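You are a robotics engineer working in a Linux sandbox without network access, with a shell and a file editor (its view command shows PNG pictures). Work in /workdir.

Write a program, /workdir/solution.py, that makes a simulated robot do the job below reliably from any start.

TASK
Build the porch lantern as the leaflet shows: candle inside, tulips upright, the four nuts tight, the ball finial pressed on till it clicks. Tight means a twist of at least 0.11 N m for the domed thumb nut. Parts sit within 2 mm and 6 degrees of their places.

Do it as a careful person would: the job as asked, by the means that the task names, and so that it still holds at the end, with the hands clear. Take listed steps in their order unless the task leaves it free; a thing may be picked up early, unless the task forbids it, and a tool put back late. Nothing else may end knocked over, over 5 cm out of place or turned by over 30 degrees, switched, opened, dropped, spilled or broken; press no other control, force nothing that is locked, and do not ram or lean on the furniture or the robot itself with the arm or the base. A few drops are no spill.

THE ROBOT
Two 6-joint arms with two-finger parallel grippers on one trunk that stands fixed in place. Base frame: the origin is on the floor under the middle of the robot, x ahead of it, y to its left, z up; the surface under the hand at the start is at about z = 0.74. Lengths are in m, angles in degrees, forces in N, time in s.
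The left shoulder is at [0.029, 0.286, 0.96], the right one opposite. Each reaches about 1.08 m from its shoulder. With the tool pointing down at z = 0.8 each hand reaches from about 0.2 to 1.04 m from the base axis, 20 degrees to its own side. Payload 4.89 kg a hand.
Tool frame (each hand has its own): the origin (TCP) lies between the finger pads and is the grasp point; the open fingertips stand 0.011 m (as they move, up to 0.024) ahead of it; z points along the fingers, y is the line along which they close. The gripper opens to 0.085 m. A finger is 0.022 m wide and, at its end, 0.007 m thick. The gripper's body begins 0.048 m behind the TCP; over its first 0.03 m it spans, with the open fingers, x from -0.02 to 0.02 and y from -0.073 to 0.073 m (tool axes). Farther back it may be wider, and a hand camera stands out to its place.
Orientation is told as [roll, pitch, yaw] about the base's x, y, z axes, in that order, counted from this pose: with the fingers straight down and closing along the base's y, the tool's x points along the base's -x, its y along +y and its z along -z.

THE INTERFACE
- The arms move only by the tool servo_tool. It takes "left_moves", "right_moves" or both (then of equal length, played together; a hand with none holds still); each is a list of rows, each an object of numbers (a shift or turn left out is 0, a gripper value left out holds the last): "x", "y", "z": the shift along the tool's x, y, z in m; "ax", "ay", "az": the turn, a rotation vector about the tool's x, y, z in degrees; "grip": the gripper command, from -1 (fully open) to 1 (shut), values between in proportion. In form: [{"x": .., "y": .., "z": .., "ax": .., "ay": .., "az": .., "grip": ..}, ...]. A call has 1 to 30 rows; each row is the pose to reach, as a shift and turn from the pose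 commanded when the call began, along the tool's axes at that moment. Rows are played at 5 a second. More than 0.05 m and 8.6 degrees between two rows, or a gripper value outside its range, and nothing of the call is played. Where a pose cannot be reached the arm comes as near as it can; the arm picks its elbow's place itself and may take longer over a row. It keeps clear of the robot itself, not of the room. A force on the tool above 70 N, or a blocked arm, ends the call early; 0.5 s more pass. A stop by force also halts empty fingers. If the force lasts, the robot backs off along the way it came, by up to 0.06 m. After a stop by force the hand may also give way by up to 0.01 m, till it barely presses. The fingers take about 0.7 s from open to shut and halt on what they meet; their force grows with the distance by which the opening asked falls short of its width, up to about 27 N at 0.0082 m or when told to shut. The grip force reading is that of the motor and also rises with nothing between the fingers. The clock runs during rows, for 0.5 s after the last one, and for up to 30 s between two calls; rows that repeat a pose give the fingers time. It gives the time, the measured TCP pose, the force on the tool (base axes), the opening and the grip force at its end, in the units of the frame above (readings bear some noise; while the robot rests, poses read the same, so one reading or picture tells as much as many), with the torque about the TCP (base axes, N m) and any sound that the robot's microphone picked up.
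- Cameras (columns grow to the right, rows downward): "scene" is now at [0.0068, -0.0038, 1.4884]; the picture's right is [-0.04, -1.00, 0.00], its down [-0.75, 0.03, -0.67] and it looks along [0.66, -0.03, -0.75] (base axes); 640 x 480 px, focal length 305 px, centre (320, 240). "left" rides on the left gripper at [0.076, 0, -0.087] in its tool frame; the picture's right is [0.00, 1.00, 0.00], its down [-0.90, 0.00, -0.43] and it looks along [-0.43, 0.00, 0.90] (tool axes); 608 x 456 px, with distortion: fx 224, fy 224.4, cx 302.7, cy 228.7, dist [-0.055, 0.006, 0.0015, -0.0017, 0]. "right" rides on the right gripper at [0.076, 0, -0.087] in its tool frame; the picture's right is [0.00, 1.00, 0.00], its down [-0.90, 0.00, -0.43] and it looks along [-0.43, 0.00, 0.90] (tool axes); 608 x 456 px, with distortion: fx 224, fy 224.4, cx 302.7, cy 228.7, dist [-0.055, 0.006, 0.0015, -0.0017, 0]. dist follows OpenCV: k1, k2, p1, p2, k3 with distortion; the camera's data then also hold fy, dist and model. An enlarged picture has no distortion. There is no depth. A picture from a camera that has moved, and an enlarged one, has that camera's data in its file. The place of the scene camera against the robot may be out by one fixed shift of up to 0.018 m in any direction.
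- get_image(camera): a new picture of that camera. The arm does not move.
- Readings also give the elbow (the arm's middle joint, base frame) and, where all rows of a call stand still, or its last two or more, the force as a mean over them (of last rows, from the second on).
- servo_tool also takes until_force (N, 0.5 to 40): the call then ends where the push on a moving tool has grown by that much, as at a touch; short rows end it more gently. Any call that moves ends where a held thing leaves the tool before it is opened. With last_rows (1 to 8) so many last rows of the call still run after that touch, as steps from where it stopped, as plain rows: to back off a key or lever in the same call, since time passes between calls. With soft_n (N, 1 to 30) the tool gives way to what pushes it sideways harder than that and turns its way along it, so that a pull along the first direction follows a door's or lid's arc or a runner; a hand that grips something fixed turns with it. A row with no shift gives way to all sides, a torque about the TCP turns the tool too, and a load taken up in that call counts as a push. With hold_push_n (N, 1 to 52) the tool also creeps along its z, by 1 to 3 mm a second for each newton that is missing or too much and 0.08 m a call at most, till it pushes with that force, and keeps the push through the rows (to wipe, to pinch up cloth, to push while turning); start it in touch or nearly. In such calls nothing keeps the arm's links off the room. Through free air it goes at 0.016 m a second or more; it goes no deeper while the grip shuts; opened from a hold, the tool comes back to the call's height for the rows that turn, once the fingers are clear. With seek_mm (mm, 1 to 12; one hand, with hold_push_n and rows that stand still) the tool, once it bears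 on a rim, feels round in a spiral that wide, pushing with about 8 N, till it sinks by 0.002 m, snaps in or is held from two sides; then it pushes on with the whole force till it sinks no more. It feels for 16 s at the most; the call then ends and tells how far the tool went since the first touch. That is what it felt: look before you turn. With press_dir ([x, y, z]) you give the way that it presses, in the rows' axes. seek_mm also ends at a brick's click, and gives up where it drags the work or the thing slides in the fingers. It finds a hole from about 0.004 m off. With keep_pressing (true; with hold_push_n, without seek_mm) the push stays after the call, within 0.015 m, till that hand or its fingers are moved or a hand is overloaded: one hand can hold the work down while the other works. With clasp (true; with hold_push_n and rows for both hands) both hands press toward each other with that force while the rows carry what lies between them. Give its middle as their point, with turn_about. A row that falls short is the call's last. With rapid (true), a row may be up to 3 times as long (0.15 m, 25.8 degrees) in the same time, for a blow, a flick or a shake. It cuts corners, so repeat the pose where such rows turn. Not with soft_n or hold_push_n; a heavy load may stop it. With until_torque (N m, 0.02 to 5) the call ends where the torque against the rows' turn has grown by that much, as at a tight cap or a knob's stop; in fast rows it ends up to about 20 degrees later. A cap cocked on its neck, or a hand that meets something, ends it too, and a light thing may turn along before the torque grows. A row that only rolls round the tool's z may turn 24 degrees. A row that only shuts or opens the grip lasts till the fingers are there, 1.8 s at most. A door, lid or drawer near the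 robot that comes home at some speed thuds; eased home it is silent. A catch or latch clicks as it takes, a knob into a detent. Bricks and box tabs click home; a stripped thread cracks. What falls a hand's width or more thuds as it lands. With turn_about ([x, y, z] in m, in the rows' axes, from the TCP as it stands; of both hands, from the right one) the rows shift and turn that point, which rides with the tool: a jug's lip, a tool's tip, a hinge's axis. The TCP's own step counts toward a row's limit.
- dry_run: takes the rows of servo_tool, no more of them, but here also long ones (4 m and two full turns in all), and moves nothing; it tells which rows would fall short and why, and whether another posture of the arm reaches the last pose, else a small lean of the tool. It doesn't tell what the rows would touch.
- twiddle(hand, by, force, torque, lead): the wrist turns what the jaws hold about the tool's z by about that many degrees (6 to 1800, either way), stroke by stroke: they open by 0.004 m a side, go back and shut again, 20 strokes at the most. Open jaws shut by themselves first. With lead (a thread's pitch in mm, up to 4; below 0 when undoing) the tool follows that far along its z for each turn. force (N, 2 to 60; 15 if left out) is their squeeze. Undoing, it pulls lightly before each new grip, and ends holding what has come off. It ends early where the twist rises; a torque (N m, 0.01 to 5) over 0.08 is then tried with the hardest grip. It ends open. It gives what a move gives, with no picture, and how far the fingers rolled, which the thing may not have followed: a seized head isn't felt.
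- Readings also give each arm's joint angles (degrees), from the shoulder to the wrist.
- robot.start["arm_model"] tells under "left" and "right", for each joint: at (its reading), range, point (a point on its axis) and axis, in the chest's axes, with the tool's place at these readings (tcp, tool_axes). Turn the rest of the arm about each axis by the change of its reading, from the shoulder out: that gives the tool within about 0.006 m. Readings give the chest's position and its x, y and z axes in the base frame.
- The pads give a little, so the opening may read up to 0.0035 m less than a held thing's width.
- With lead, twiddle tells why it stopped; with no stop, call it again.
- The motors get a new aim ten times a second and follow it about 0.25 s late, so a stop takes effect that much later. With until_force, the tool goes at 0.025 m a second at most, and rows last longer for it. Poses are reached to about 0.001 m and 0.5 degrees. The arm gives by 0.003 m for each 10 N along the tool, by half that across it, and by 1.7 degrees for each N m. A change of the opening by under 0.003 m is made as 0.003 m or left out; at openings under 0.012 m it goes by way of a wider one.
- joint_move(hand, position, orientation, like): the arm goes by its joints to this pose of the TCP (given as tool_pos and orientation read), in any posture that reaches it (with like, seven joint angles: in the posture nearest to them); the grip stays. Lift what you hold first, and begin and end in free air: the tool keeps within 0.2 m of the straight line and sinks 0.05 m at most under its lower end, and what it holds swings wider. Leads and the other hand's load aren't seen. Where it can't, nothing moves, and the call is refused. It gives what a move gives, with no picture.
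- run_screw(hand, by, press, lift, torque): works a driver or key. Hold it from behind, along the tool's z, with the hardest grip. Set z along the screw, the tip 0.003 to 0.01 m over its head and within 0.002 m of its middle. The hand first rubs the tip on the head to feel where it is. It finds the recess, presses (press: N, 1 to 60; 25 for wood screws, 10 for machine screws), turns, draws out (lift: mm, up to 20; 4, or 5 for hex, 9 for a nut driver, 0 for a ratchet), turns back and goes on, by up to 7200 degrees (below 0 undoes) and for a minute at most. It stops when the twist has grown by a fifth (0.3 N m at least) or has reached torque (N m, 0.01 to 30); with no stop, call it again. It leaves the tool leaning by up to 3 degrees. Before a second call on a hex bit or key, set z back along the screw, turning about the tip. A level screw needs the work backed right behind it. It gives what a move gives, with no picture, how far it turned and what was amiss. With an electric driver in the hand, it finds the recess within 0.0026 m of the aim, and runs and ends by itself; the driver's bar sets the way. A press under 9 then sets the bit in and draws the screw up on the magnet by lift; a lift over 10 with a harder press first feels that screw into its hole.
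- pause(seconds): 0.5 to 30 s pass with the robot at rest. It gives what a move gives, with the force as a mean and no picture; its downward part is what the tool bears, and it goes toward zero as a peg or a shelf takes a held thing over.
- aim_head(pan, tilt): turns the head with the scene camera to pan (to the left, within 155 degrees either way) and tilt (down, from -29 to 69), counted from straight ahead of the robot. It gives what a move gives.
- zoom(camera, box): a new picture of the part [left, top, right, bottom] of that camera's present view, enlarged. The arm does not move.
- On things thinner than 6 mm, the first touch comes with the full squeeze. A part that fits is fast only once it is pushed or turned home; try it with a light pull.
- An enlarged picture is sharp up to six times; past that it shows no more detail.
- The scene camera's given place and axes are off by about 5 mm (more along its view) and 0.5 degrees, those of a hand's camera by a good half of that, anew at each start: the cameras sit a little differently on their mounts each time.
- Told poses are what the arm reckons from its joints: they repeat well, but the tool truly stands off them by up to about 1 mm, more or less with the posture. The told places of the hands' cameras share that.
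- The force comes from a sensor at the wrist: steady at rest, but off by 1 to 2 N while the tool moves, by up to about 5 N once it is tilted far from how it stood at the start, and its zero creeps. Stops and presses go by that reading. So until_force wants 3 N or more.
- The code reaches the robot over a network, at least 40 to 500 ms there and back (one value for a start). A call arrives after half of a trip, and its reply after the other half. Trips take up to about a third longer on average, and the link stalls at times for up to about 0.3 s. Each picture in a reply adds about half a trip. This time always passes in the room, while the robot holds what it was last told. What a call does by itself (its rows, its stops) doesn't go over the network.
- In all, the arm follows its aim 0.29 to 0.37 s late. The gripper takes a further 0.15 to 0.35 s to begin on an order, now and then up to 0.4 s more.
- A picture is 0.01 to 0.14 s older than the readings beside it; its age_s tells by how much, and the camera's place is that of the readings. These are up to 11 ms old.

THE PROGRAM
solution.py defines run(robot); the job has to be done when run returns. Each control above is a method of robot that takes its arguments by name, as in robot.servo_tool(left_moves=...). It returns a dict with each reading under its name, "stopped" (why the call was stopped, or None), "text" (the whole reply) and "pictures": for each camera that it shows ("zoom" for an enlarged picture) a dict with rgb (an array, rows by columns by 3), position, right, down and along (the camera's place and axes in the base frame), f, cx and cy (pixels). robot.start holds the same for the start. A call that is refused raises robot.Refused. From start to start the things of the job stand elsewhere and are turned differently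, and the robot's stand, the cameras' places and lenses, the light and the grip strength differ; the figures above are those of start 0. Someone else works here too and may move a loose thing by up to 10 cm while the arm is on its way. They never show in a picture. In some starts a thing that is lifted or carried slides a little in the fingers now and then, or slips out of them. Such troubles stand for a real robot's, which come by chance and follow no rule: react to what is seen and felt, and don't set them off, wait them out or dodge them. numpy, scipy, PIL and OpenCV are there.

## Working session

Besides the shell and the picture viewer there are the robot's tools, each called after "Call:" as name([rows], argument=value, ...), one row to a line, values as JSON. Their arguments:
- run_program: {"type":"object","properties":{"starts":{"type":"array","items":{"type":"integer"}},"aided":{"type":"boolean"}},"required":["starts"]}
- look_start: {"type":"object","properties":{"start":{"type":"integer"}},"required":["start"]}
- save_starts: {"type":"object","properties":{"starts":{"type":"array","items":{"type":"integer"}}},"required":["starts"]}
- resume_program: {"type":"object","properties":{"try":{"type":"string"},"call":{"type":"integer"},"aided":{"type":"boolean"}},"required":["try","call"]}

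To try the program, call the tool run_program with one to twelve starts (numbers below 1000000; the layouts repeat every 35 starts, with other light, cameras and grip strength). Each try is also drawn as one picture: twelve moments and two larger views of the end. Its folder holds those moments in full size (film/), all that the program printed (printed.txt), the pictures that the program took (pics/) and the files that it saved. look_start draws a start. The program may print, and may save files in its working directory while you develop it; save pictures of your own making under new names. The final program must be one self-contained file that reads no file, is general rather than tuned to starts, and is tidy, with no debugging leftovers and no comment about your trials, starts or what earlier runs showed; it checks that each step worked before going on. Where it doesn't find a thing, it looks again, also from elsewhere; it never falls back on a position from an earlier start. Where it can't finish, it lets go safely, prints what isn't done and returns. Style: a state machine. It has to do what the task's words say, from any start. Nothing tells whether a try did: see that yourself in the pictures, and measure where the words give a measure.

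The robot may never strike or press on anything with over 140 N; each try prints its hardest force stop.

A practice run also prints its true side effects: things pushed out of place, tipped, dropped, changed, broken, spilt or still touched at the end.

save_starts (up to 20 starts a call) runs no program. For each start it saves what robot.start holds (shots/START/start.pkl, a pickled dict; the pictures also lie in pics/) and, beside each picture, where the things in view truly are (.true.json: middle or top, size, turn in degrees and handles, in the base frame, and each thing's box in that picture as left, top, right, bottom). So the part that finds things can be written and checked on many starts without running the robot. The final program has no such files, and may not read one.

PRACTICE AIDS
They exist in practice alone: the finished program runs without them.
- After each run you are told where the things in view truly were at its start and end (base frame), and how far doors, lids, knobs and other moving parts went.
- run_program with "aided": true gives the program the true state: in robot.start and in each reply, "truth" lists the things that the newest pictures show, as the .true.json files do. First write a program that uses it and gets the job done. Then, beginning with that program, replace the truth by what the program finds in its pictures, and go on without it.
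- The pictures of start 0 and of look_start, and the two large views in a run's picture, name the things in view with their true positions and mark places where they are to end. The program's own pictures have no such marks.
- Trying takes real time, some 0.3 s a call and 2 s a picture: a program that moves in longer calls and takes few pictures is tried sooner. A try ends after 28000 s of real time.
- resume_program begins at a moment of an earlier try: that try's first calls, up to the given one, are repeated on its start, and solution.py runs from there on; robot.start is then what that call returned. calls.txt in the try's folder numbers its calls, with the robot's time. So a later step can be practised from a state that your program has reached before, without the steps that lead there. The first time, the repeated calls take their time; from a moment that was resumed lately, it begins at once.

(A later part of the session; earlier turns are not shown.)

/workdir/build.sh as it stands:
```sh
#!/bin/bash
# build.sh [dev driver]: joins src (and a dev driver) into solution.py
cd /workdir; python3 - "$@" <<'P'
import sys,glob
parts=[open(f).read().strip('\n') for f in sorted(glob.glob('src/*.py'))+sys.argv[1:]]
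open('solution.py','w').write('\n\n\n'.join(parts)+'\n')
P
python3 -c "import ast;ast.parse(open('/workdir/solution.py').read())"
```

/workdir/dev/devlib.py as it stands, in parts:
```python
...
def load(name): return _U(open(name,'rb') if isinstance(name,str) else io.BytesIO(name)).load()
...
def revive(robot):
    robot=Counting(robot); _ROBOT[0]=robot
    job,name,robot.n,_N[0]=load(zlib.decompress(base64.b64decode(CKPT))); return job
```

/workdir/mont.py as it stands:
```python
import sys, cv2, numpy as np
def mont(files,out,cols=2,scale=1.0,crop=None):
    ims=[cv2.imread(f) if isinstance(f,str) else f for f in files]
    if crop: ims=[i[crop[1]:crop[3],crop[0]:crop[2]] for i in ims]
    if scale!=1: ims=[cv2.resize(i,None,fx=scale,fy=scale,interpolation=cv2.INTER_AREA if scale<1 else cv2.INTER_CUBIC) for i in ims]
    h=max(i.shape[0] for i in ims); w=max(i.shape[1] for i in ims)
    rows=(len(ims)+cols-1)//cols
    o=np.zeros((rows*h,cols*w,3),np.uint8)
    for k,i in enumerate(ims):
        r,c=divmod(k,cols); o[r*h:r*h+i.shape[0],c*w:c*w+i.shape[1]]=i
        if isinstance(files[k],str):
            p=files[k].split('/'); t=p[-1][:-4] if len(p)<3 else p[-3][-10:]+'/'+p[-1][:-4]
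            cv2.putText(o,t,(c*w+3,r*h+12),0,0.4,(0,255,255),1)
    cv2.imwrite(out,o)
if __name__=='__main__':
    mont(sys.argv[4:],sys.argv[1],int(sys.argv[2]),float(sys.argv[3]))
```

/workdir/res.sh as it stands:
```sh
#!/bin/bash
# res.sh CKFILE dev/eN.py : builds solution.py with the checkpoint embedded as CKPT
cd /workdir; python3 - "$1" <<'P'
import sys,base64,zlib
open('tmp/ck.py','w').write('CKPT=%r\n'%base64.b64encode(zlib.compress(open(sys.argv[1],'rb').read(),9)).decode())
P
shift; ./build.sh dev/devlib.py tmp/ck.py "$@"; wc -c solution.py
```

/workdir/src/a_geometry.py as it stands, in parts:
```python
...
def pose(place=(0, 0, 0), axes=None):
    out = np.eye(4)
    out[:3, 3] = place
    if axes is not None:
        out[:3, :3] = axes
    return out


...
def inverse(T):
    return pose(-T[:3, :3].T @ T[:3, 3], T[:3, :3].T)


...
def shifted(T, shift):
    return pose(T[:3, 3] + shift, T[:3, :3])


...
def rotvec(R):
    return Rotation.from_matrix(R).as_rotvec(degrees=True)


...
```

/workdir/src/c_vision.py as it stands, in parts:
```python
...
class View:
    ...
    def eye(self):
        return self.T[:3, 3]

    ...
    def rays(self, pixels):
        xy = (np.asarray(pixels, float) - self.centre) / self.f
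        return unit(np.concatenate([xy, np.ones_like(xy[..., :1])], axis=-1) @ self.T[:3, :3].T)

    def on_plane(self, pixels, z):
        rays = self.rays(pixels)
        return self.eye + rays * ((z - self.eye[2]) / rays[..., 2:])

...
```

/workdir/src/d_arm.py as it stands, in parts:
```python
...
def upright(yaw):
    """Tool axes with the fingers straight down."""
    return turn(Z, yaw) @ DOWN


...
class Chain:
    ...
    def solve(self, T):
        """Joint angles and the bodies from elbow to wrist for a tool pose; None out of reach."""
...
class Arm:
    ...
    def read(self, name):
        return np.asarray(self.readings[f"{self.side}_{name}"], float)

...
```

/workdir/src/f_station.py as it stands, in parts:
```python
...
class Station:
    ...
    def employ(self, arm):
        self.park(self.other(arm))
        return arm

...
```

```bash
cd /workdir; cut -c1-260 runs/016_start22/log.txt | grep -v "verify" | head -330 | tail -290
```

```text
 [63 t=170 k8] locate candle left
  . measure candle [430.05  26.26 745.57   0.    18.43 179.85] 0.79 0.91 80
  . plan fit [  0.     0.    44.89 180.     0.   -30.  ] [415.85  26.3  788.16 170.54  15.89 148.52] 13.54
  . measure candle [430.03  26.18 745.68   0.    18.44 179.99] 0.76 0.89 186
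 [70 t=192 k10] grasp candle left
  . grasp 37.5 38 [-0.9 -0.3  0.5] [-0.24  0.5  -0.19 -0.09 -0.33 -0.03]
  . held  [ 0.09  0.34  0.03 -0.24 -0.27  0.  ] 0.8 0.9 76 0.8 0.8
 [76 t=204 k11] carry candle left
 [77 t=210 k11] align candle left
  . held  [-0.   -0.01 -0.06 -0.01 -0.08  0.  ] 0.81 0.93 75 0.81 0.82
  . lantern [-0.36  0.27  0.07 -0.01  0.   -0.16] 0.84 0.92 334
  . align 0.75 0.3
 [80 t=213 k14] insert candle left
  . lower True 1.13 [-0.3  0.5  0.6] [-0.09 -0.06  0.01]
 [81 t=218 k14] release candle left
  . lantern [ 0.05 -0.21  0.1  -0.01  0.   -0.01] 0.78 0.86 352
  . fitted candle [ 0.07 -0.85  1.31 -0.9  -0.48 -0.03] 0.72 0.9 80
# fitted a candle
 [84 t=221 k16] choose candle left
 [84 t=221 k16] locate post left
  . measure post [594.99  80.12 748.15   0.03   0.02  90.03] 0.78 1.0 114
  . plan fit [  0.     0.   108.23 180.     0.    90.  ] [ 595.05   80.15  856.38 -179.98   -0.03 -179.97] 12.69
  . measure post [595.06  79.84 748.44   0.08   0.01  89.85] 0.8 1.0 229
 [89 t=234 k18] grasp post left
  . grasp 22.1 22.2 [-0.8 -0.1  0.5] [ 0.1  -0.06  0.77 -0.31  0.02  0.25]
  . held  [ 0.06 -0.03 -0.04 -0.02 -0.04  0.04] 0.91 0.95 77 0.91 0.92
 [95 t=246 k19] carry post left
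 [96 t=252 k19] align post left
  . held  [-0.1   0.02  0.07  0.07 -0.01  0.  ] 0.9 0.96 76 0.9 0.9
  . lantern [-0.16  0.43  0.1  -0.01  0.01 -0.14] 0.8 0.82 606
  . align 0.95 0.26
 [103 t=260 k22] insert post left
  . lower False 127.51 [-0.4  0.  -0.5] [-0.02 -0.06  0.  ]
  . lower False -0.09 [-2.5  1.  13.2] [0.09 0.09 0.03]
 [106 t=271 k22] release post left
  . lantern [ 0.06 -0.19  0.09  0.01  0.01 -0.01] 0.82 0.64 380
  . fitted post [-0.03  0.43  0.72 -0.03  0.08 -0.18] 0.88 1.0 99
# fitted a post
 [109 t=275 k24] choose post left
 [109 t=275 k24] locate post left
  . measure post [595.56 139.58 748.14  -0.02  -0.05 179.29] 0.86 1.0 114
  . plan fit [   0.      0.    108.23 -180.      0.    -90.  ] [ 595.65  139.54  856.37 -179.95   -0.02   89.29] 11.09
  . measure post [595.15 139.6  748.52  -0.07  -0.06 179.77] 0.82 0.98 228
 [113 t=286 k26] grasp post left
  . grasp 22.1 22.2 [-0.9 -0.1  0.6] [ 0.22 -0.26  0.05 -0.06 -0.17  0.17]
  . held  [-0.13 -0.41 -0.04 -0.07  0.12 -0.07] 0.92 0.97 76 0.92 0.92
 [119 t=298 k27] carry post left
 [120 t=305 k27] align post left
  . held  [-0.02 -0.14  0.03 -0.15  0.02  0.05] 0.94 0.92 77 0.94 0.93
  . lantern [ 0.33 -0.29  0.22  0.02  0.01  0.12] 0.79 0.83 538
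  . align 0.17 0.14
 [124 t=309 k30] insert post left
  . lower False 127.53 [-0.3 -0.1 -0.5] [ 0.03 -0.12  0.02]
  . lower False -0.17 [ 0.   0.8 12.9] [0.18 0.04 0.01]
 [127 t=320 k30] release post left
  . lantern [-0.14 -0.01  0.13  0.   -0.01 -0.01] 0.81 0.8 509
  . fitted post [-0.43 -0.72  1.01 -0.14  0.32  0.17] 0.9 0.91 100
# fitted a post
 [130 t=325 k32] choose post left
 [130 t=325 k32] locate post left
  . measure post [675.16  80.19 748.16   0.02   0.04  89.9 ] 0.78 1.0 113
  . plan fit [  0.     0.   108.23 180.     0.    90.  ] [ 675.2    80.26  856.39 -179.96   -0.02  179.9 ] 13.03
  . measure post [675.25  79.9  748.47   0.08   0.03  89.67] 0.78 1.0 228
 [134 t=336 k34] grasp post left
  . grasp 22.1 22.2 [-0.3  0.   0.2] [-0.4  -0.16  0.39 -0.33 -0.28  0.07]
  . held  [ 0.11 -0.06 -0.04 -0.01 -0.08 -0.12] 0.88 0.94 77 0.88 0.88
 [140 t=348 k35] carry post left
 [141 t=353 k35] align post left
  . held  [-0.11 -0.06 -0.03 -0.03  0.07 -0.08] 0.9 0.93 77 0.9 0.91
  . lantern [-0.47  0.14  0.19  0.01 -0.   -0.14] 0.81 0.75 746
  . align 1.02 0.52
 [148 t=361 k38] insert post left
  . lower False 127.72 [-0.4  0.  -0.1] [ 0.05 -0.05  0.01]
  . lower True 0.02 [-0.6  0.9  0.9] [-0.15 -0.09  0.02]
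 [151 t=373 k38] release post left
  . lantern [ 0.21 -0.3   0.11  0.01 -0.01  0.17] 0.82 0.65 398
  . fitted post [ 0.34  0.83  0.67  0.37 -0.23 -0.51] 0.89 0.97 99
# fitted a post
 [154 t=376 k40] choose post left
 [154 t=376 k40] locate post left
  . measure post [674.98 139.28 748.14  -0.02   0.02 179.44] 0.84 0.94 113
  . plan fit [  0.     0.   108.23 180.     0.    -0.  ] [674.95 139.23 856.37 179.98   0.02 179.44] 11.58
  . measure post [675.01 139.71 748.51  -0.06  -0.03 179.22] 0.83 0.97 227
 [158 t=388 k42] grasp post left
  . grasp 22.1 22.2 [-0.2 -0.3  0.3] [ 0.37  0.1  -0.76  0.36  0.07  0.12]
  . held  [-0.11 -0.18 -0.09 -0.1   0.   -0.01] 0.87 0.99 80 0.87 0.88
 [164 t=399 k43] carry post left
 [165 t=403 k43] align post left
  . held SLID [-0.06  0.06 14.04  0.08  0.44  0.2 ] 0.92 0.93 83 0.42 0.92
  . lantern [-2.18 -1.01  0.11  0.01  0.   -1.15] 0.36 0.75 880
# align: the lantern is not where it was
 [167 t=403 k46] recover post left
 [167 t=403 k46] retry post left
  . lantern [ 0.02  0.2   0.01  0.   -0.    0.08] 0.79 0.8 508
 [169 t=406 k47] carry post left
 [170 t=408 k47] align post left
  . held  [ 0.7   0.03  0.52  0.09 -0.21  0.12] 0.9 0.93 82 0.9 0.91
  . lantern [-0.03  0.19 -0.01  0.02 -0.   -0.12] 0.77 0.75 918
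  . align 0.59 0.37
 [173 t=411 k50] insert post left
  . lower False 128.14 [-0.4 -0.5 -0.6] [ 0.08 -0.12  0.01]
  . lower True 0.24 [-0.6  0.   1.6] [ 0.   -0.13  0.01]
 [176 t=422 k50] release post left
  . lantern [ 0.13 -0.27  0.06  0.   -0.    0.15] 0.81 0.57 539
  . fitted post [ 0.78 -0.04  0.96 -0.08 -0.09 -0.72] 0.87 0.99 99
# fitted a post
 [179 t=426 k52] choose post left
 [179 t=426 k52] locate panel right
  . measure panel [ 570.09 -200.16  748.54    0.02    0.01   89.91] 0.97 0.87 98
  . plan fit [  0.     0.   104.43 180.     0.   180.  ] [ 570.13 -200.15  852.97  179.98   -0.01  -90.09] 12.7
  . measure panel [ 570.05 -200.16  748.59    0.01    0.01   89.9 ] 0.94 0.93 164
 [185 t=445 k54] grasp panel right
  . grasp 4.8 5.2 [0.4 0.3 0.5] [-0.14  0.17  0.02 -0.19 -0.01  0.1 ]
  . held  [-0.13  0.25 -0.02 -0.04  0.06  0.23] 0.88 1.0 37 0.88 0.9
 [191 t=457 k55] carry panel right
 [192 t=462 k55] align panel right
  . held  [-0.04 -0.01  0.01 -0.06  0.04  0.02] 0.81 1.0 37 0.81 0.84
  . lantern [-0.12  0.47  0.05  0.01  0.03  0.08] 0.69 0.72 977
  . align 0.55 0.2
 [195 t=464 k58] insert panel right
  . lower False 105.6 [0.5 0.1 0.2] [-0.03  0.06  0.  ]
  . lower False -0.3 [-1.  -0.6  9.2] [-0.09  0.12 -0.01]
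 [197 t=473 k58] release panel right
  . lantern [ 0.22  0.33 -0.08 -0.01  0.01 -0.08] 0.71 0.71 660
  . fitted panel [ 0.04  0.1  -0.19  0.12 -0.04  0.37] 0.97 1.0 52
# fitted a panel
 [200 t=478 k60] choose panel right
 [200 t=478 k60] locate panel right
  . measure panel [ 615.14 -200.01  748.54    0.02    0.01   89.92] 0.97 0.86 98
  . plan fit [  0.     0.   104.43 180.     0.   180.  ] [ 615.18 -199.99  852.97  179.98   -0.01  -90.08] 12.06
  . measure panel [ 615.06 -199.98  748.66    0.      0.02   89.74] 0.87 0.93 165
 [204 t=488 k62] grasp panel right
  . grasp 4.8 5.2 [0.6 0.  0.3] [-0.04 -0.44 -0.11 -0.4  -0.22 -0.06]
  . held  [ 0.12 -0.3   0.05 -0.18 -0.03 -0.02] 0.89 1.0 38 0.89 0.91
 [210 t=499 k63] carry panel right
 [211 t=506 k63] align panel right
  . held  [-0.01 -0.05 -0.01  0.07  0.01  0.09] 0.75 0.94 38 0.75 0.75
  . lantern [-0.09 -0.31  0.11  0.02  0.    0.09] 0.77 0.75 1007
  . align 0.73 0.39
 [218 t=515 k66] insert panel right
  . lower False 105.42 [0.5 0.4 0.3] [-0.05  0.03 -0.01]
  . lower False -0.19 [-0.6 -0.3  9.4] [-0.14  0.27 -0.01]
 [220 t=524 k66] release panel right
  . lantern [0.13 0.09 0.25 0.03 0.04 0.  ] 0.75 0.79 661
  . fitted panel [ 0.19 -0.31  0.49 -0.41 -0.19  0.01] 0.99 0.99 52
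# fitted a panel
 [223 t=528 k68] choose panel right
 [223 t=528 k68] locate panel right
  . measure panel [ 660.14 -200.11  748.55    0.02    0.01   89.93] 0.97 0.85 98
  . plan fit [  0.     0.   104.43 180.     0.   180.  ] [ 660.18 -200.1   852.98  179.98   -0.01  -90.07] 13.02
  . measure panel [ 660.02 -200.1   748.71   -0.      0.01   89.9 ] 0.95 0.92 166
 [227 t=538 k70] grasp panel right
  . grasp 4.8 5.2 [0.3 0.4 0.5] [ 0.13 -0.08  0.24 -0.1   0.29 -0.1 ]
  . held SLID [ 0.08 -0.   23.46 -0.03  0.05  0.03] 0.96 0.99 32 0.58 0.96
 [233 t=549 k71] carry panel right
# carry: the right arm stopped in row 4 (right hand): the held thing left the tool; the commanded pose is now the measured one
 [234 t=552 k71] recover panel right
 [234 t=552 k71] choose panel 
 [234 t=552 k71] hunt panel 
  . lantern [-0.08 -0.15  0.03 -0.   -0.01  0.16] 0.63 0.63 785
# found a panel at [ 660.4 -200.1  806.5], tilt 0, merit 0.85
 [238 t=561 k73] choose panel 
 [238 t=561 k73] locate panel right
  . measure panel [ 660.54 -200.05  748.54    0.02    0.     89.93] 0.97 0.85 98
  . plan fit [  0.     0.   104.43 180.     0.   180.  ] [ 660.57 -200.04  852.96  179.98   -0.    -90.07] 13.01
  . measure panel [ 660.47 -200.06  748.63   -0.     -0.     89.92] 0.96 0.93 167
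 [243 t=588 k75] grasp panel right
  . grasp 4.8 5.2 [-0.5  0.   0.5] [ 0.14  0.17 -0.35  0.1  -0.1   0.12]
  . held  [0.11 0.29 0.04 0.07 0.04 0.15] 0.92 1.0 37 0.92 0.94
 [249 t=599 k76] carry panel right
 [250 t=606 k76] align panel right
  . held  [-0.    0.02  0.02  0.06 -0.01  0.  ] 0.86 0.93 37 0.86 0.86
  . lantern [ 0.14 -0.1  -0.01  0.02  0.02 -0.15] 0.64 0.81 1081
  . align 0.37 0.37
 [253 t=608 k79] insert panel right
  . lower False 104.86 [0.3 0.1 0.1] [-0.02  0.05  0.01]
  . lower False -0.04 [-1.5  0.3  9.2] [-0.17  0.11 -0.01]
 [255 t=617 k79] release panel right
  . lantern [ 0.01 -0.11  0.12  0.02 -0.   -0.09] 0.67 0.75 694
  . fitted panel [-0.14  0.08  0.43  0.1   0.13  0.12] 0.97 1.0 52
# fitted a panel
 [258 t=622 k81] choose panel right
 [258 t=622 k81] locate panel right
  . measure panel [ 705.14 -200.16  748.53    0.01    0.01   89.9 ] 0.88 0.86 98
  . plan fit [  0.     0.   104.43 180.     0.   180.  ] [ 705.17 -200.14  852.96  179.99   -0.01  -90.1 ] 12.49
  . measure panel [ 705.03 -200.13  748.69   -0.01    0.01   89.87] 0.89 0.93 165
 [262 t=630 k83] grasp panel right
  . grasp 4.8 5.2 [0.  0.4 0.4] [-0.21 -0.29 -0.08 -0.11 -0.01 -0.03]
  . held  [ 0.05 -0.15  0.    0.09  0.06 -0.1 ] 0.65 1.0 37 0.65 0.69
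 [268 t=641 k84] carry panel right
 [269 t=646 k84] align panel right
  . held  [-0.05 -0.01 -0.   -0.07  0.02  0.15] 0.91 1.0 37 0.91 0.94
  . lantern [-0.21  0.36  0.12  0.    0.02  0.04] 0.67 0.79 1143
  . align 0.13 0.24
 [275 t=653 k87] insert panel right
  . lower False 105.29 [-0.1  0.1  0.1] [-0.02 -0.01  0.  ]
  . lower False -0.22 [-1.1 -0.6 10. ] [-0.11  0.11 -0.01]
 [277 t=663 k87] release panel right
  . lantern [ 0.05 -0.04  0.07 -0.01  0.03 -0.02] 0.7 0.78 745
  . fitted panel [-0.02 -0.1   0.13 -0.14  0.02 -0.1 ] 0.99 1.0 52
# fitted a panel
 [280 t=667 k89] choose panel right
 [280 t=667 k89] locate frame left
  . measure frame [669.91 254.56 760.68  -0.06   0.    -0.1 ] 0.85 0.97 231
  . plan fit [  0.    49.5   17.23 180.     0.   180.  ] [ 670.01  304.07  777.87 -179.94   -0.    179.9 ] 13.4
  . measure frame [669.89 254.55 760.9   -0.1   -0.01  -0.12] 0.86 0.99 421
 [286 t=686 k91] grasp frame left
  . grasp 34.7 35 [-0.7  0.3  0.5] [ 0.39 -0.18 -0.76 -0.5   0.3  -0.42]
  . held  [-0.33 -0.43 -0.1  -0.02  0.06  0.  ] 0.84 0.98 135 0.84 0.84
 [292 t=697 k92] carry frame left
 [293 t=702 k92] align frame left
  . held  [-0.03  0.03  0.   -0.02 -0.04 -0.03] 0.87 0.94 135 0.87 0.88
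  . lantern [-0.47  0.62  0.11  0.   -0.    0.24] 0.76 0.67 270
  . align 1.43 0.59
 [299 t=710 k95] insert frame left
  . lower False 7.84 [-0.9  0.  -0.5] [ 0.01 -0.13  0.01]
  . lower False 0.04 [-1.5  0.   8. ] [ 0.17 -0.08  0.03]
 [301 t=715 k95] release frame left
  . lantern [-0.24 -0.39  0.14  0.02 -0.01 -0.03] 0.72 0.82 323
  . fitted frame [-0.01 -0.14  0.25  0.    0.08  0.03] 0.85 0.97 177
# fitted a frame
 [304 t=719 k97] choose frame left
 [304 t=719 k97] locate nut left
  . measure nut [558.12 133.37 756.61 180.    90.    -9.81] 0.92 1.0 79
  . plan stage [-19.23   0.    24.03 180.   -55.    -0.  ] [534.44 137.46 775.84 180.    35.   170.19] -85.79
  . measure nut [557.89 135.28 761.44 180.    81.28  -1.52] -0.04 0.0 89
# locate: the nut is not where it was
 [309 t=737 k99] recover nut left
 [310 t=740 k99] choose nut 
 [310 t=740 k99] hunt nut 
  . lantern [ 0.18  0.34  0.03 -0.   -0.01  0.11] 0.73 0.74 337
# found a nut at [607.1 115.8 756.6], tilt 90, merit 0.74
 [314 t=749 k101] choose nut 
 [314 t=749 k101] locate nut left
  . measure nut [450.62 275.53 756.61   0.    89.99 -40.09] 0.81 1.0 80
  . plan stage [-19.23   0.    24.03 180.   -55.    -0.  ] [469.   260.06 775.84 180.    34.99 -40.09] -85.8
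  . measure nut [450.7  275.58 756.54   0.    89.98 -39.91] 0.8 1.0 171
 [318 t=772 k103] grasp nut left
  . grasp 14.7 16.2 [-0.5  1.3  1.1] [-0.05  0.07 -0.11  0.1  -0.02 -0.01]
  . held  [-0.12  0.07 -0.09  0.03  0.33  0.04] 0.85 0.93 55 0.85 0.86
 [324 t=784 k104] set_down nut left
  . held  [-0.03 -0.05 -0.08  0.04  0.18  0.06] 0.86 0.71 55 0.86 0.85
  . down stopped in row 9 (left hand): the force on the tool changed by as much as was asked; the commanded pose now lies on the row's line, as far along as the tool got 1.32 [-1.2  0.9  1.9]
 [331 t=801 k105] choose nut left
 [331 t=801 k105] locate nut left
  . measure nut [ 476.78  276.38  748.51   -0.01   -0.01 -180.  ] 0.8 0.98 85
  . plan fit [  0.     0.    27.44 180.     0.    -0.  ] [ 476.79  276.38  775.95  179.99   -0.01 -180.  ] 12.28
  . measure nut [476.96 276.31 748.76  -0.01  -0.   180.  ] 0.77 0.99 177
 [335 t=815 k107] grasp nut left
  . grasp 14.7 16.2 [ 0.  -0.6  0.1] [-0.24  0.19  0.3   0.21 -0.   -0.1 ]
  . held  [-0.33  0.   -0.19  0.01 -0.44  0.  ] 0.82 0.81 46 0.82 0.83
 [341 t=826 k108] carry nut left
 [342 t=831 k108] align nut left
  . held  [ 0.03 -0.01 -0.06  0.01 -0.13  0.  ] 0.85 0.91 46 0.85 0.86
  . lantern [-0.14 -0.64 -0.01  0.01 -0.    0.  ] 0.7 0.61 408
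  . align 1.96 0.13
 [345 t=834 k111] insert nut left
  . lower True 5.2 [-0.6 -0.4  1.1] [ 0.07 -0.13  0.  ]
 [346 t=836 k111] tighten nut left
  . twiddle 1.7 None {'stopped': None, 'time': 900.9, 'head pan, tilt': [-6.2, 50.3], 'fingers rolled': 1050.0, 'strokes': 7, 'pictures': {}} time: 900.9
left_tool_pos: [0.6044, -0.1003, 0.9253]
left_orientation: [-0.2, -0.1, -180.0]
left_ft_force: [-0.7, -0.2, -0.3]
left_mean force: [-0.52, -0.44, -0.26]
left_torque: [0.01, -0.07, 0.0]
left_opening: 0.0239
left_grip_force: 0.0
left_joint angles: [33.5, 39.3, 0.0, 68.7, 107.8, 90.2, -146.
  . twiddle 0.6 None {'stopped': None, 'time': 963.7, 'head pan, tilt': [-6.2, 50.3], 'fingers rolled': 900.0, 'strokes': 6, 'pictures': {}} time: 963.7
left_tool_pos: [0.6039, -0.1003, 0.9242]
left_orientation: [0.0, 0.4, -179.7]
left_ft_force: [-0.4, -0.5, 0.4]
left_mean force: [-0.81, -0.61, 0.28]
left_torque: [0.05, -0.04, 0.0]
left_opening: 0.0239
left_grip_force: 0.0
left_joint angles: [33.5, 39.0, 0.0, 69.5, 108.9, 90.2, -146.1]
l
  . twiddle 0.5 the twist at the wrist rose to the torque asked for {'stopped': 'the twist at the wrist rose to the torque asked for', 'time': 998.4, 'head pan, tilt': [-6.2, 50.3], 'fingers rolled': 210.0, 'strokes': 4, 'pictures': {}} time: 998.4
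left_tool_pos: [0.6038, -0.1001, 0.9241]
left_orientation: [0.3, -0.3, -54.5]
left_ft_force: [-1.4, -0.5, -0.6]
left_mean force: [-1.34, -0.65, -0.6]
left_torque: [0.05, -0.19, -0.01]
left_opening: 0.0244
left_grip_force: 0.1
left_joint angles: [33.5, 39.0, 0.0, 69.6, 109.0, 90.2, -21.0]
 [349 t=998 k111] release nut left
  . lantern [-0.48 -0.42  0.06 -0.   -0.    0.13] 0.7 0.64 486
  . fitted nut [-0.19 -0.14  0.36  0.21  0.47  0.  ] 0.82 0.99 92
```

```bash
cd /workdir; cut -c1-220 runs/016_start22/log.txt | grep -v "verify" | tail -n +331 | head -80; echo ------; cut -c1-220 runs/016_start4/log.txt | grep -v "verify" | sed -n '/fitted a frame/,$p' | head -70
```

```text
# fitted a nut
 [352 t=1002 k113] choose nut left
 [352 t=1002 k113] locate nut left
  . measure nut [616.71 114.56 756.61 180.    90.    -9.31] 0.92 1.0 79
  . plan stage [-19.23   0.    24.03 180.   -55.    -0.  ] [593.   118.44 775.84 180.    35.   170.69] -86.43
  . measure nut [616.72 114.53 756.62  -0.    89.99 170.7 ] 0.89 1.0 170
 [356 t=1014 k115] grasp nut left
  . met [ -0.27  -0.06 -14.87  -0.13  -0.31   0.25]
# grasp: the fingers met something on the way to the nut
 [359 t=1021 k115] recover nut left
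  . lantern [ 0.56  0.45  0.04 -0.   -0.01 -0.11] 0.79 0.81 226
 [362 t=1028 k116] choose nut 
 [362 t=1028 k116] locate nut left
  . measure nut [616.49 114.53 756.61  -0.    90.   171.1 ] 0.91 1.0 80
  . plan stage [-19.23   0.    24.03 180.   -55.    -0.  ] [592.75 118.25 775.84 180.    35.   171.1 ] -86.53
  . measure nut [616.49 114.51 756.7    0.    89.99 170.79] 0.89 1.0 170
 [366 t=1040 k118] grasp nut left
  . met [  0.02  -0.42 -13.77   0.09  -0.01  -0.01]
# grasp: the fingers met something on the way to the nut
 [368 t=1044 k118] recover nut left
  . lantern [-0.18  0.23  0.04 -0.   -0.01  0.06] 0.78 0.81 220
 [371 t=1052 k119] choose nut 
 [371 t=1052 k119] locate nut left
  . measure nut [616.91 114.47 756.61 180.    90.    -9.2 ] 0.91 1.0 80
  . plan stage [-19.23   0.    24.03 180.   -55.    -0.  ] [593.19 118.31 775.84 180.    35.   170.8 ] -86.43
  . measure nut [616.88 114.35 756.51   0.    89.99 170.72] 0.89 1.0 170
 [375 t=1065 k121] grasp nut left
  . met [  0.06  -0.19 -14.64   0.1   -0.01  -0.15]
# grasp: the fingers met something on the way to the nut
 [377 t=1071 k121] recover nut left
  . lantern [-0.08 -0.12  0.05 -0.   -0.01 -0.07] 0.77 0.81 226
 [380 t=1078 k122] choose nut 
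 [380 t=1078 k122] locate nut left
  . measure nut [616.58 114.41 756.61 180.    90.    -9.13] 0.92 1.0 79
  . plan stage [-19.23   0.    24.03 180.   -55.    -0.  ] [592.85 118.22 775.84 180.    35.   170.87] -86.43
  . measure nut [616.57 114.33 756.64   0.    89.99 170.76] 0.89 1.0 169
 [384 t=1091 k124] grasp nut left
  . met [  0.87  -0.33 -14.32   0.28   0.09  -0.04]
# grasp: the fingers met something on the way to the nut
 [386 t=1096 k124] recover nut left
  . lantern [ 0.07 -0.12  0.04 -0.   -0.01 -0.02] 0.77 0.8 219
 [389 t=1103 k125] choose nut 
 [389 t=1103 k125] locate nut left
  . measure nut [616.61 114.35 756.61 180.    90.    -9.14] 0.92 1.0 79
  . plan stage [-19.23   0.    24.03 180.   -55.    -0.  ] [592.88 118.17 775.84 180.    35.   170.86] -86.47
  . measure nut [616.6  114.39 756.6    0.    89.99 170.67] 0.89 1.0 170
 [393 t=1115 k127] grasp nut left
  . met [  0.33   0.   -14.72  -0.25  -0.01   0.22]
# grasp: the fingers met something on the way to the nut
 [395 t=1121 k127] recover nut left
  . lantern [-0.33 -0.16  0.05 -0.   -0.01  0.07] 0.76 0.8 222
 [398 t=1128 k128] choose nut 
 [398 t=1128 k128] locate nut left
  . measure nut [617.   114.21 756.61 180.    90.    -9.06] 0.92 1.0 79
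  . plan stage [-19.23   0.    24.03 180.   -55.    -0.  ] [593.27 117.99 775.84 180.    35.   170.94] -86.44
  . measure nut [616.96 114.25 756.45   0.    90.   170.6 ] 0.87 1.0 170
 [402 t=1143 k130] grasp nut left
  . met [ -0.35  -0.88 -14.3   -0.2    0.1   -0.  ]
# grasp: the fingers met something on the way to the nut
 [404 t=1149 k130] recover nut left
  . lantern [ 0.16  0.07  0.05 -0.   -0.01 -0.05] 0.78 0.8 228
 [407 t=1156 k131] choose nut 
 [407 t=1156 k131] locate nut left
  . measure nut [ 616.59  114.47  756.61 -180.     90.     -9.22] 0.91 1.0 79
  . plan stage [-19.23   0.    24.03 180.   -55.    -0.  ] [592.87 118.32 775.84 180.    35.   170.78] -86.43
  . measure nut [616.59 114.47 756.64  -0.    89.99 170.67] 0.89 1.0 170
 [411 t=1170 k133] grasp nut left
  . met [  0.43  -0.06 -14.36   0.16   0.19  -0.35]
# grasp: the fingers met something on the way to the nut
 [413 t=1175 k133] recover nut left
  . lantern [ 0.07  0.19  0.04 -0.   -0.01  0.03] 0.77 0.8 217
 [416 t=1182 k134] choose nut 
 [416 t=1182 k134] locate nut left
  . measure nut [616.79 114.29 756.61 180.    90.    -9.09] 0.91 1.0 79
  . plan stage [-19.23   0.    24.03 180.   -55.    -0.  ] [593.06 118.09 775.84 180.    35.   170.91] -86.44
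  . measure nut [616.75 114.31 756.45   0.    90.   170.6 ] 0.87 1.0 170
 [420 t=1194 k136] grasp nut left
  . met [  0.     0.25 -15.17   0.3   -0.1    0.  ]
# grasp: the fingers met something on the way to the nut
 [422 t=1200 k136] recover nut left
------
# fitted a frame
 [284 t=653 k88] choose frame left
 [284 t=653 k88] locate nut left
  . measure nut [429.46 194.41 756.9  180.    90.   -70.38] 0.81 1.0 78
  . plan stage [-19.24   0.    24.03 180.   -55.    -0.  ] [421.4  217.05 776.14 180.    35.   109.62] -85.01
  . measure nut [429.62 194.53 756.57   0.    89.99 109.86] 0.83 1.0 170
 [289 t=669 k90] grasp nut left
  . grasp 14.9 16.2 [-1.4  1.   0.3] [-0.08 -0.29 -0.05  0.23 -0.11  0.05]
  . held  [-0.01 -0.4  -0.09  0.   -0.03  0.  ] 0.87 0.81 47 0.87 0.88
 [296 t=681 k91] set_down nut left
  . held  [ 0.   -0.07 -0.06 -0.01  0.1  -0.02] 0.87 0.78 46 0.87 0.88
  . down stopped in row 10 (left hand): the force on the tool changed by as much as was asked; the commanded pose now lies on the row's line, as far along as the tool got 0.77 [-1.7 -1.6  0.2]
 [302 t=695 k92] choose nut left
 [302 t=695 k92] locate nut left
  . measure nut [429.4  201.26 765.72 180.     5.84  59.45] 0.77 0.93 32
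# locate: no way to take the nut
 [304 t=702 k93] recover nut left
 [306 t=707 k93] choose nut 
 [306 t=707 k93] locate nut right
  . measure nut [ 398.09  289.47  756.9     0.     90.   -172.07] 0.92 1.0 81
  . plan stage [-19.24   0.    24.03 180.   -55.    -0.  ] [ 374.29  286.15  776.14  180.     35.   -172.07] -101.51
# locate: the arm fell short
 [312 t=727 k94] recover nut right
 [317 t=740 k94] choose nut 
 [317 t=740 k94] locate nut right
  . measure nut [ 398.23  289.57  756.9    -0.     90.   -172.2 ] 0.91 1.0 82
  . plan stage [-19.24   0.    24.03 180.   -55.    -0.  ] [ 374.42  286.31  776.14 -180.     35.   -172.2 ] -101.52
# locate: the arm fell short
 [323 t=761 k95] recover nut right
 [328 t=774 k95] choose nut 
 [328 t=774 k95] locate nut right
  . measure nut [ 397.97  289.41  756.9    -0.     90.   -172.32] 0.89 1.0 84
  . plan stage [-19.24   0.    24.03 180.   -55.    -0.  ] [ 374.16  286.2   776.14  180.     35.   -172.32] -101.52
# locate: the arm fell short
 [333 t=792 k96] recover nut right
 [338 t=805 k96] choose nut 
 [338 t=805 k96] locate nut right
  . measure nut [ 397.8   289.43  756.9     0.     90.   -172.04] 0.9 1.0 81
  . plan stage [-19.24   0.    24.03 180.   -55.    -0.  ] [ 374.    286.1   776.14  180.     35.   -172.04] -101.51
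# locate: the arm fell short
 [344 t=826 k97] recover nut right
 [349 t=840 k97] choose nut 
 [349 t=840 k97] locate nut right
  . measure nut [ 398.01  289.41  756.9    -0.     90.   -172.37] 0.91 1.0 81
  . plan stage [-19.24   0.    24.03 180.   -55.    -0.  ] [ 374.19  286.22  776.14 -180.     35.   -172.37] -101.52
# locate: the arm fell short
 [355 t=860 k98] recover nut right
 [360 t=873 k98] choose nut 
 [360 t=873 k98] locate nut right
  . measure nut [ 398.07  289.31  756.9    -0.     90.   -172.28] 0.89 1.0 84
  . plan stage [-19.24   0.    24.03 180.   -55.    -0.  ] [ 374.26  286.08  776.14 -180.     35.   -172.28] -101.51
# locate: the arm fell short
 [366 t=893 k99] recover nut right
 [371 t=906 k99] choose nut 
 [371 t=906 k99] locate nut right
  . measure nut [397.83 289.53 756.9  180.    90.     7.82] 0.9 1.0 80
  . plan stage [-19.24   0.    24.03 180.   -55.    -0.  ] [ 374.02  286.26  776.14  180.     35.   -172.18] -101.52
# locate: the arm fell short
 [376 t=924 k100] recover nut right
 [381 t=937 k100] choose nut 
 [381 t=937 k100] locate nut right
  . measure nut [398.18 289.39 756.9  180.    90.     7.68] 0.91 1.0 81
  . plan stage [-19.24   0.    24.03 180.   -55.    -0.  ] [ 374.36  286.17  776.14  180.     35.   -172.32] -101.52
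# locate: the arm fell short
 [386 t=955 k101] give_up nut right
# not done: nut, nut, nut, nut, roof, finial
```

```bash
cd /workdir; cut -c1-220 runs/016_start13/log.txt | grep -v "verify" | sed -n '/fitted a holder/,$p' | head -30; grep found runs/016_start13/log.txt; grep -h "fitted " runs/016_start4/log.txt | grep -v "^#"
```

```text
# fitted a holder
 [88 t=235 k12] choose holder right
 [88 t=235 k12] locate candle left
  . measure candle [ 278.11 -266.96  747.72   -0.      0.02    0.  ] 0.81 0.93 106
  . plan fit [  0.     0.    44.89 180.     0.   120.  ] [ 278.13 -266.96  792.61 -179.98   -0.01  120.  ] 9.04
# locate: the arm fell short
 [94 t=254 k13] recover candle left
  . lantern [-0.03  0.19 -0.01 -0.    0.   -0.16] 0.83 0.77 293
 [98 t=266 k14] choose candle 
 [98 t=266 k14] locate candle left
  . measure candle [ 278.1  -266.88  747.72   -0.      0.02    0.  ] 0.81 0.93 106
  . plan fit [  0.     0.    44.89 180.     0.   120.  ] [ 278.12 -266.88  792.61 -179.98   -0.01  120.  ] 9.04
# locate: the arm fell short
 [103 t=282 k15] recover candle left
  . lantern [-0.04  0.01 -0.01 -0.    0.   -0.01] 0.82 0.78 295
 [107 t=294 k16] choose candle 
 [107 t=294 k16] locate candle left
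  . measure candle [ 278.26 -266.87  747.72   -0.      0.02    0.  ] 0.81 0.93 107
  . plan fit [  0.     0.    44.89 180.     0.   120.  ] [ 278.27 -266.87  792.61 -179.98   -0.01  120.  ] 9.04
# locate: the arm fell short
 [112 t=309 k17] recover candle left
  . lantern [-0.03  0.03 -0.01 -0.   -0.   -0.02] 0.82 0.78 294
 [116 t=322 k18] choose candle 
 [116 t=322 k18] locate candle left
  . measure candle [ 278.03 -266.65  747.72    0.      0.02    0.  ] 0.81 0.93 106
  . plan fit [  0.     0.    44.89 180.     0.   120.  ] [ 278.05 -266.65  792.61 -179.98   -0.01  120.  ] 9.05
# locate: the arm fell short
 [121 t=337 k19] recover candle left
  . lantern [-0.08  0.11 -0.01 -0.   -0.    0.06] 0.82 0.79 289
 [125 t=350 k20] choose candle 
# found a frame at [473.  244.  765.7], tilt 0, merit 0.82
# found a panel at [ 456.8 -210.2  806.7], tilt 0, merit 0.84
# found a panel at [ 411.8 -209.6  806.7], tilt 0, merit 0.82
# found a panel at [ 366.6 -209.2  806.7], tilt 0, merit 0.74
# found a panel at [ 501.5 -210.6  806.7], tilt 0, merit 0.71
# found a post at [475.4  69.2 808.6], tilt 0, merit 0.81
# found a post at [395.6  70.2 808.5], tilt 0, merit 0.79
# found a post at [396.7 130.  808.5], tilt 0, merit 0.77
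# found a post at [476.4 129.1 808.5], tilt 0, merit 0.74
# found a roof at [ 533.2 -423.7  779.7], tilt 0, merit 0.79
# found a candle at [ 277.8 -267.4  779.8], tilt 0, merit 0.74
# found a holder at [ 401.3 -432.3  758.3], tilt 26, merit 0.75
# found a finial at [ 272.9 -132.7  758.5], tilt 83, merit 0.72
# found a nut at [224.1 -15.5 748.8], tilt 90, merit 0.86
# found a nut at [246.4 202.1 756.8], tilt 90, merit 0.84
# found a nut at [343.6 186.  756.8], tilt 90, merit 0.77
# found a nut at [281.2  38.4 756.8], tilt 90, merit 0.75
# found a holder at [ 357.5 -489.7  749.5], tilt 0, merit 0.68
# found a holder at [ 356.3 -490.3  749.5], tilt 0, merit 0.66
  . fitted holder [-0.55 -0.07 -2.05  0.75  0.73  0.  ] 0.74 1.0 80
  . fitted candle [-0.13 -0.38  0.58 -0.48 -0.42 -0.01] 0.72 0.9 80
  . fitted post [-0.07  0.59  0.23  0.13  0.14 -0.  ] 0.9 1.0 96
  . fitted post [-1.02  0.02  1.19  0.01  0.82  0.02] 0.8 0.99 98
  . fitted post [ 0.45  0.79  0.2   0.35 -0.31 -0.95] 0.83 0.95 99
  . fitted post [ 0.35 -0.36  0.26 -0.25 -0.04 -0.76] 0.89 0.95 99
  . fitted panel [ 0.04  0.12 -0.61  0.15 -0.04  0.27] 0.97 0.98 52
  . fitted panel [-0.34  0.51  0.72  0.12  0.33  0.49] 0.97 0.78 59
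  . fitted panel [-0.05  0.1  -0.25  0.13  0.05 -0.24] 0.98 0.77 52
  . fitted panel [ 0.01 -0.21 -0.3  -0.27 -0.01  0.11] 0.99 0.94 52
  . fitted frame [ 0.01 -0.15  0.    0.07  0.01  0.06] 0.85 0.95 185
```

```bash
cd /workdir; ls runs/016_start13 | grep -v "^k\|^ck"; sed -n 88,96p runs/016_start13/calls.txt | cut -c1-400; sed -n 306,313p runs/016_start4/calls.txt | cut -c1-400; ls runs/016_start13/film
```

```text
calls.txt
film
film.png
log.txt
pics
printed.txt
solution.py
88 234.9 s zoom
89 241.2 s servo_tool
90 248.4 s servo_tool
91 250.3 s servo_tool
92 250.4 s zoom
93 252.9 s servo_tool
94 253.9 s servo_tool
95 260.8 s servo_tool
96 262.3 s servo_tool
306 707.2 s zoom
307 712.0 s servo_tool
308 718.8 s servo_tool
309 718.9 s zoom
310 721.0 s servo_tool
311 725.8 s servo_tool
312 726.7 s servo_tool
313 728.8 s servo_tool
00_0s.png
01_23s.png
02_48s.png
03_75s.png
04_95s.png
05_147s.png
06_200s.png
07_241s.png
08_294s.png
09_344s.png
10_407s.png
11_479s.png
```

```bash
cd /workdir; python3 mont.py tmp/m.jpg 2 1 runs/016_start22/k113_nut.jpg runs/016_start22/k114_nut.jpg runs/016_start4/k092_nut.jpg runs/016_start4/k091_nut.jpg
```

```text
(no output)
```

View /workdir/tmp/m.jpg

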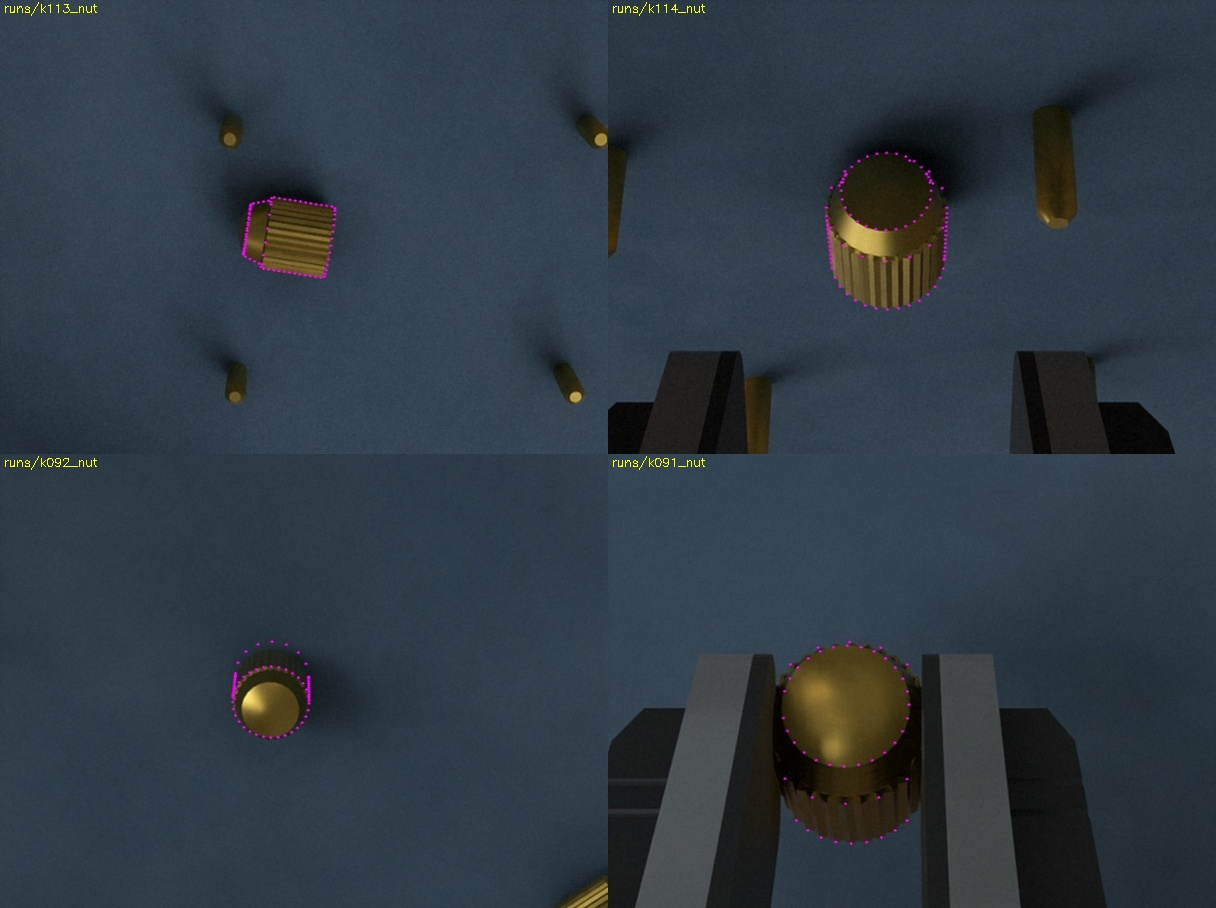

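```bash
cd /workdir; cat > tmp/p.py <<'E'
exec(open('dev/off.py').read())
v,_,_=load('runs/016_start22/k114.pkl')
v2,_,_=load('runs/016_start22/k113.pkl')
def tri(a,b):
    A=np.zeros((3,3));B=np.zeros(3)
    for w,p in (a,b):
        r=w.rays(np.array(p,float)); M=np.eye(3)-np.outer(r,r); A+=M;B+=M@w.eye
    return np.linalg.solve(A,B)
for p in [(230,139),(234,397)]:
    print(tri((v,(1058-608,222)),(v2,p)), v2.on_plane(np.array(p,float),748.5+22))
print(v.on_plane(np.array((1050-608,108.)),748.5))
E
python3 tmp/p.py
cat > dev/e10.py <<'E'
def run(robot):
    job=revive(robot); arm=job.station.arms[0]
    def dry(arm,goals):
        rows=[]
        for G in goals:
            step=inverse(arm.T)@G
            rows.append(dict(zip(("x", "y", "z", "ax", "ay", "az"), map(float, np.r_[step[:3, 3] / 1000, rotvec(step[:3,:3])]))))
        r=arm.robot.dry_run(**{arm.side+'_moves':rows})
        print({k:v for k,v in r.items() if k not in('truth','pictures')})
    job.station.employ(arm)
    T=pose((278,-267,842),Rotation.from_euler('xyz',(180,0,120),degrees=True).as_matrix())
    dry(arm,[shifted(T,200*Z),shifted(T,100*Z),T])
    print(arm.chain.solve(T)[0],arm.chain.ranges)
    arm=job.station.arms[1]
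    for x in (278,250,220,190):
        T=pose((x,-267,792),upright(0))
        print(x,arm.chain.solve(T) and arm.chain.solve(T)[0])
        dry(arm,[shifted(T,200*Z),T])
E
./res.sh runs/016_start13/ck0088_choose.pkl dev/e10.py
```

```text
[595.13 139.79 765.07] [595.4  140.87 770.5 ]
[591.08 115.16 780.23] [595.    81.98 770.5 ]
[594.38 139.75 748.5 ]
108278 solution.py
```

Call:
resume_program(try="016_start13", call=88, aided=true)

```text
start 13: the program ran to its end; ended at 241 s after 6 calls; force stops 0; side effects: none; picture: runs/017_start13/film.png
truly, at the start (base frame, m): lantern base middle [0.421, -0.051, 0.828], turned -114.0 degrees; candle holder middle [0.402, -0.434, 0.757], turned 3.0 degrees; battery candle middle [0.278, -0.267, 0.78], turned -5.0 degrees; grooved corner post middle [0.396, 0.07, 0.809], turned -91.0 degrees; tulip panel middle [0.367, -0.209, 0.807], turned -91.0 degrees; grooved corner post middle [0.476, 0.069, 0.809], turned -91.0 degrees; tulip panel middle [0.412, -0.21, 0.807], turned -91.0 degrees; grooved corner post middle [0.396, 0.13, 0.809], turned -1.0 degrees; tulip panel middle [0.457, -0.211, 0.807], turned -91.0 degrees; grooved corner post middle [0.476, 0.129, 0.809], turned -1.0 degrees; tulip panel middle [0.502, -0.211, 0.807], turned -91.0 degrees; lantern top frame middle [0.473, 0.244, 0.766], turned -91.0 degrees; lantern roof middle [0.533, -0.423, 0.78], turned 33.0 degrees; domed thumb nut middle [0.282, 0.038, 0.756], turned 73.0 degrees; domed thumb nut middle [0.246, 0.203, 0.756], turned 24.0 degrees; domed thumb nut middle [0.344, 0.185, 0.756], turned 60.0 degrees
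truly, at the end (base frame, m): lantern base middle [0.421, -0.051, 0.828], turned -114.0 degrees; candle holder middle [0.421, -0.051, 0.776], turned 86.0 degrees; battery candle middle [0.278, -0.267, 0.78], turned -5.0 degrees; grooved corner post middle [0.396, 0.07, 0.809], turned -91.0 degrees; tulip panel middle [0.367, -0.209, 0.807], turned -91.0 degrees; grooved corner post middle [0.476, 0.069, 0.809], turned -91.0 degrees; tulip panel middle [0.412, -0.21, 0.807], turned -91.0 degrees; grooved corner post middle [0.396, 0.13, 0.809], turned -1.0 degrees; tulip panel middle [0.457, -0.211, 0.807], turned -91.0 degrees; grooved corner post middle [0.476, 0.129, 0.809], turned -1.0 degrees; tulip panel middle [0.502, -0.211, 0.807], turned -91.0 degrees; lantern top frame middle [0.473, 0.244, 0.766], turned -91.0 degrees; lantern roof middle [0.533, -0.423, 0.78], turned 33.0 degrees; domed thumb nut middle [0.282, 0.038, 0.756], turned 73.0 degrees; domed thumb nut middle [0.246, 0.203, 0.756], turned 24.0 degrees; domed thumb nut middle [0.344, 0.185, 0.756], turned 60.0 degrees
{'stopped': None, 'text': 'left hand would fall short: row 3 (row 3: the arm would meet the other arm; short by 0.092 m and 0.0 degrees; another posture of the arm reaches the last pose)', 'left hand would fall short': 'row 3 (row 3: the arm would meet the other arm; short by 0.092 m and 0.0 degrees; another posture of the arm reaches the last pose)'}
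[ 61.7   39.86  81.18 121.06  90.     1.67] [[-170.  170.]
 [ -95.  112.]
 [   2.  164.]
 [ -66.  273.]
 [-170.  170.]
 [-175.  175.]]
278 [  4.85  -6.83 159.41 152.59  90.     4.88]
{'stopped': None, 'text': 'every row is in reach', 'every row is in reach': ''}
250 [  5.52 -12.02 162.67 150.65  90.     5.55]
{'stopped': None, 'text': "right hand would fall short: row 2 (row 2: the arm would meet the robot's body; short by 0.039 m and 0.0 degrees; no clear posture reaches the last pose from here; it does with the tool turned by [-15.0, 0.0, 0.0] degrees about the base axes)", 'right hand would fall short': "row 2 (row 2: the arm would meet the robot's body; short by 0.039 m and 0.0 degrees; no clear posture reaches the last pose from here; it does with the tool turned by [-15.0, 0.0, 0.0] degrees about the base axes)"}
220 [  6.47 -19.16 165.81 146.65  90.     6.5 ]
{'stopped': None, 'text': "right hand would fall short: row 2 (row 2: the arm would meet the robot's body; short by 0.101 m and 0.0 degrees; another posture of the arm reaches the last pose)", 'right hand would fall short': "row 2 (row 2: the arm would meet the robot's body; short by 0.101 m and 0.0 degrees; another posture of the arm reaches the last pose)"}
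190 None
{'stopped': None, 'text': "right hand would fall short: row 2 (row 2: the arm would meet the robot's body; short by 0.144 m and 0.0 degrees; no clear posture reaches the last pose from here; it does with the tool turned by [-11.0, 11.0, 0.0] degrees about the base axes)", 'right hand would fall short': "row 2 (row 2: the arm would meet the robot's body; short by 0.144 m and 0.0 degrees; no clear posture reaches the last pose from here; it does with the tool turned by [-11.0, 11.0, 0.0] degrees about the base axes)"}
```

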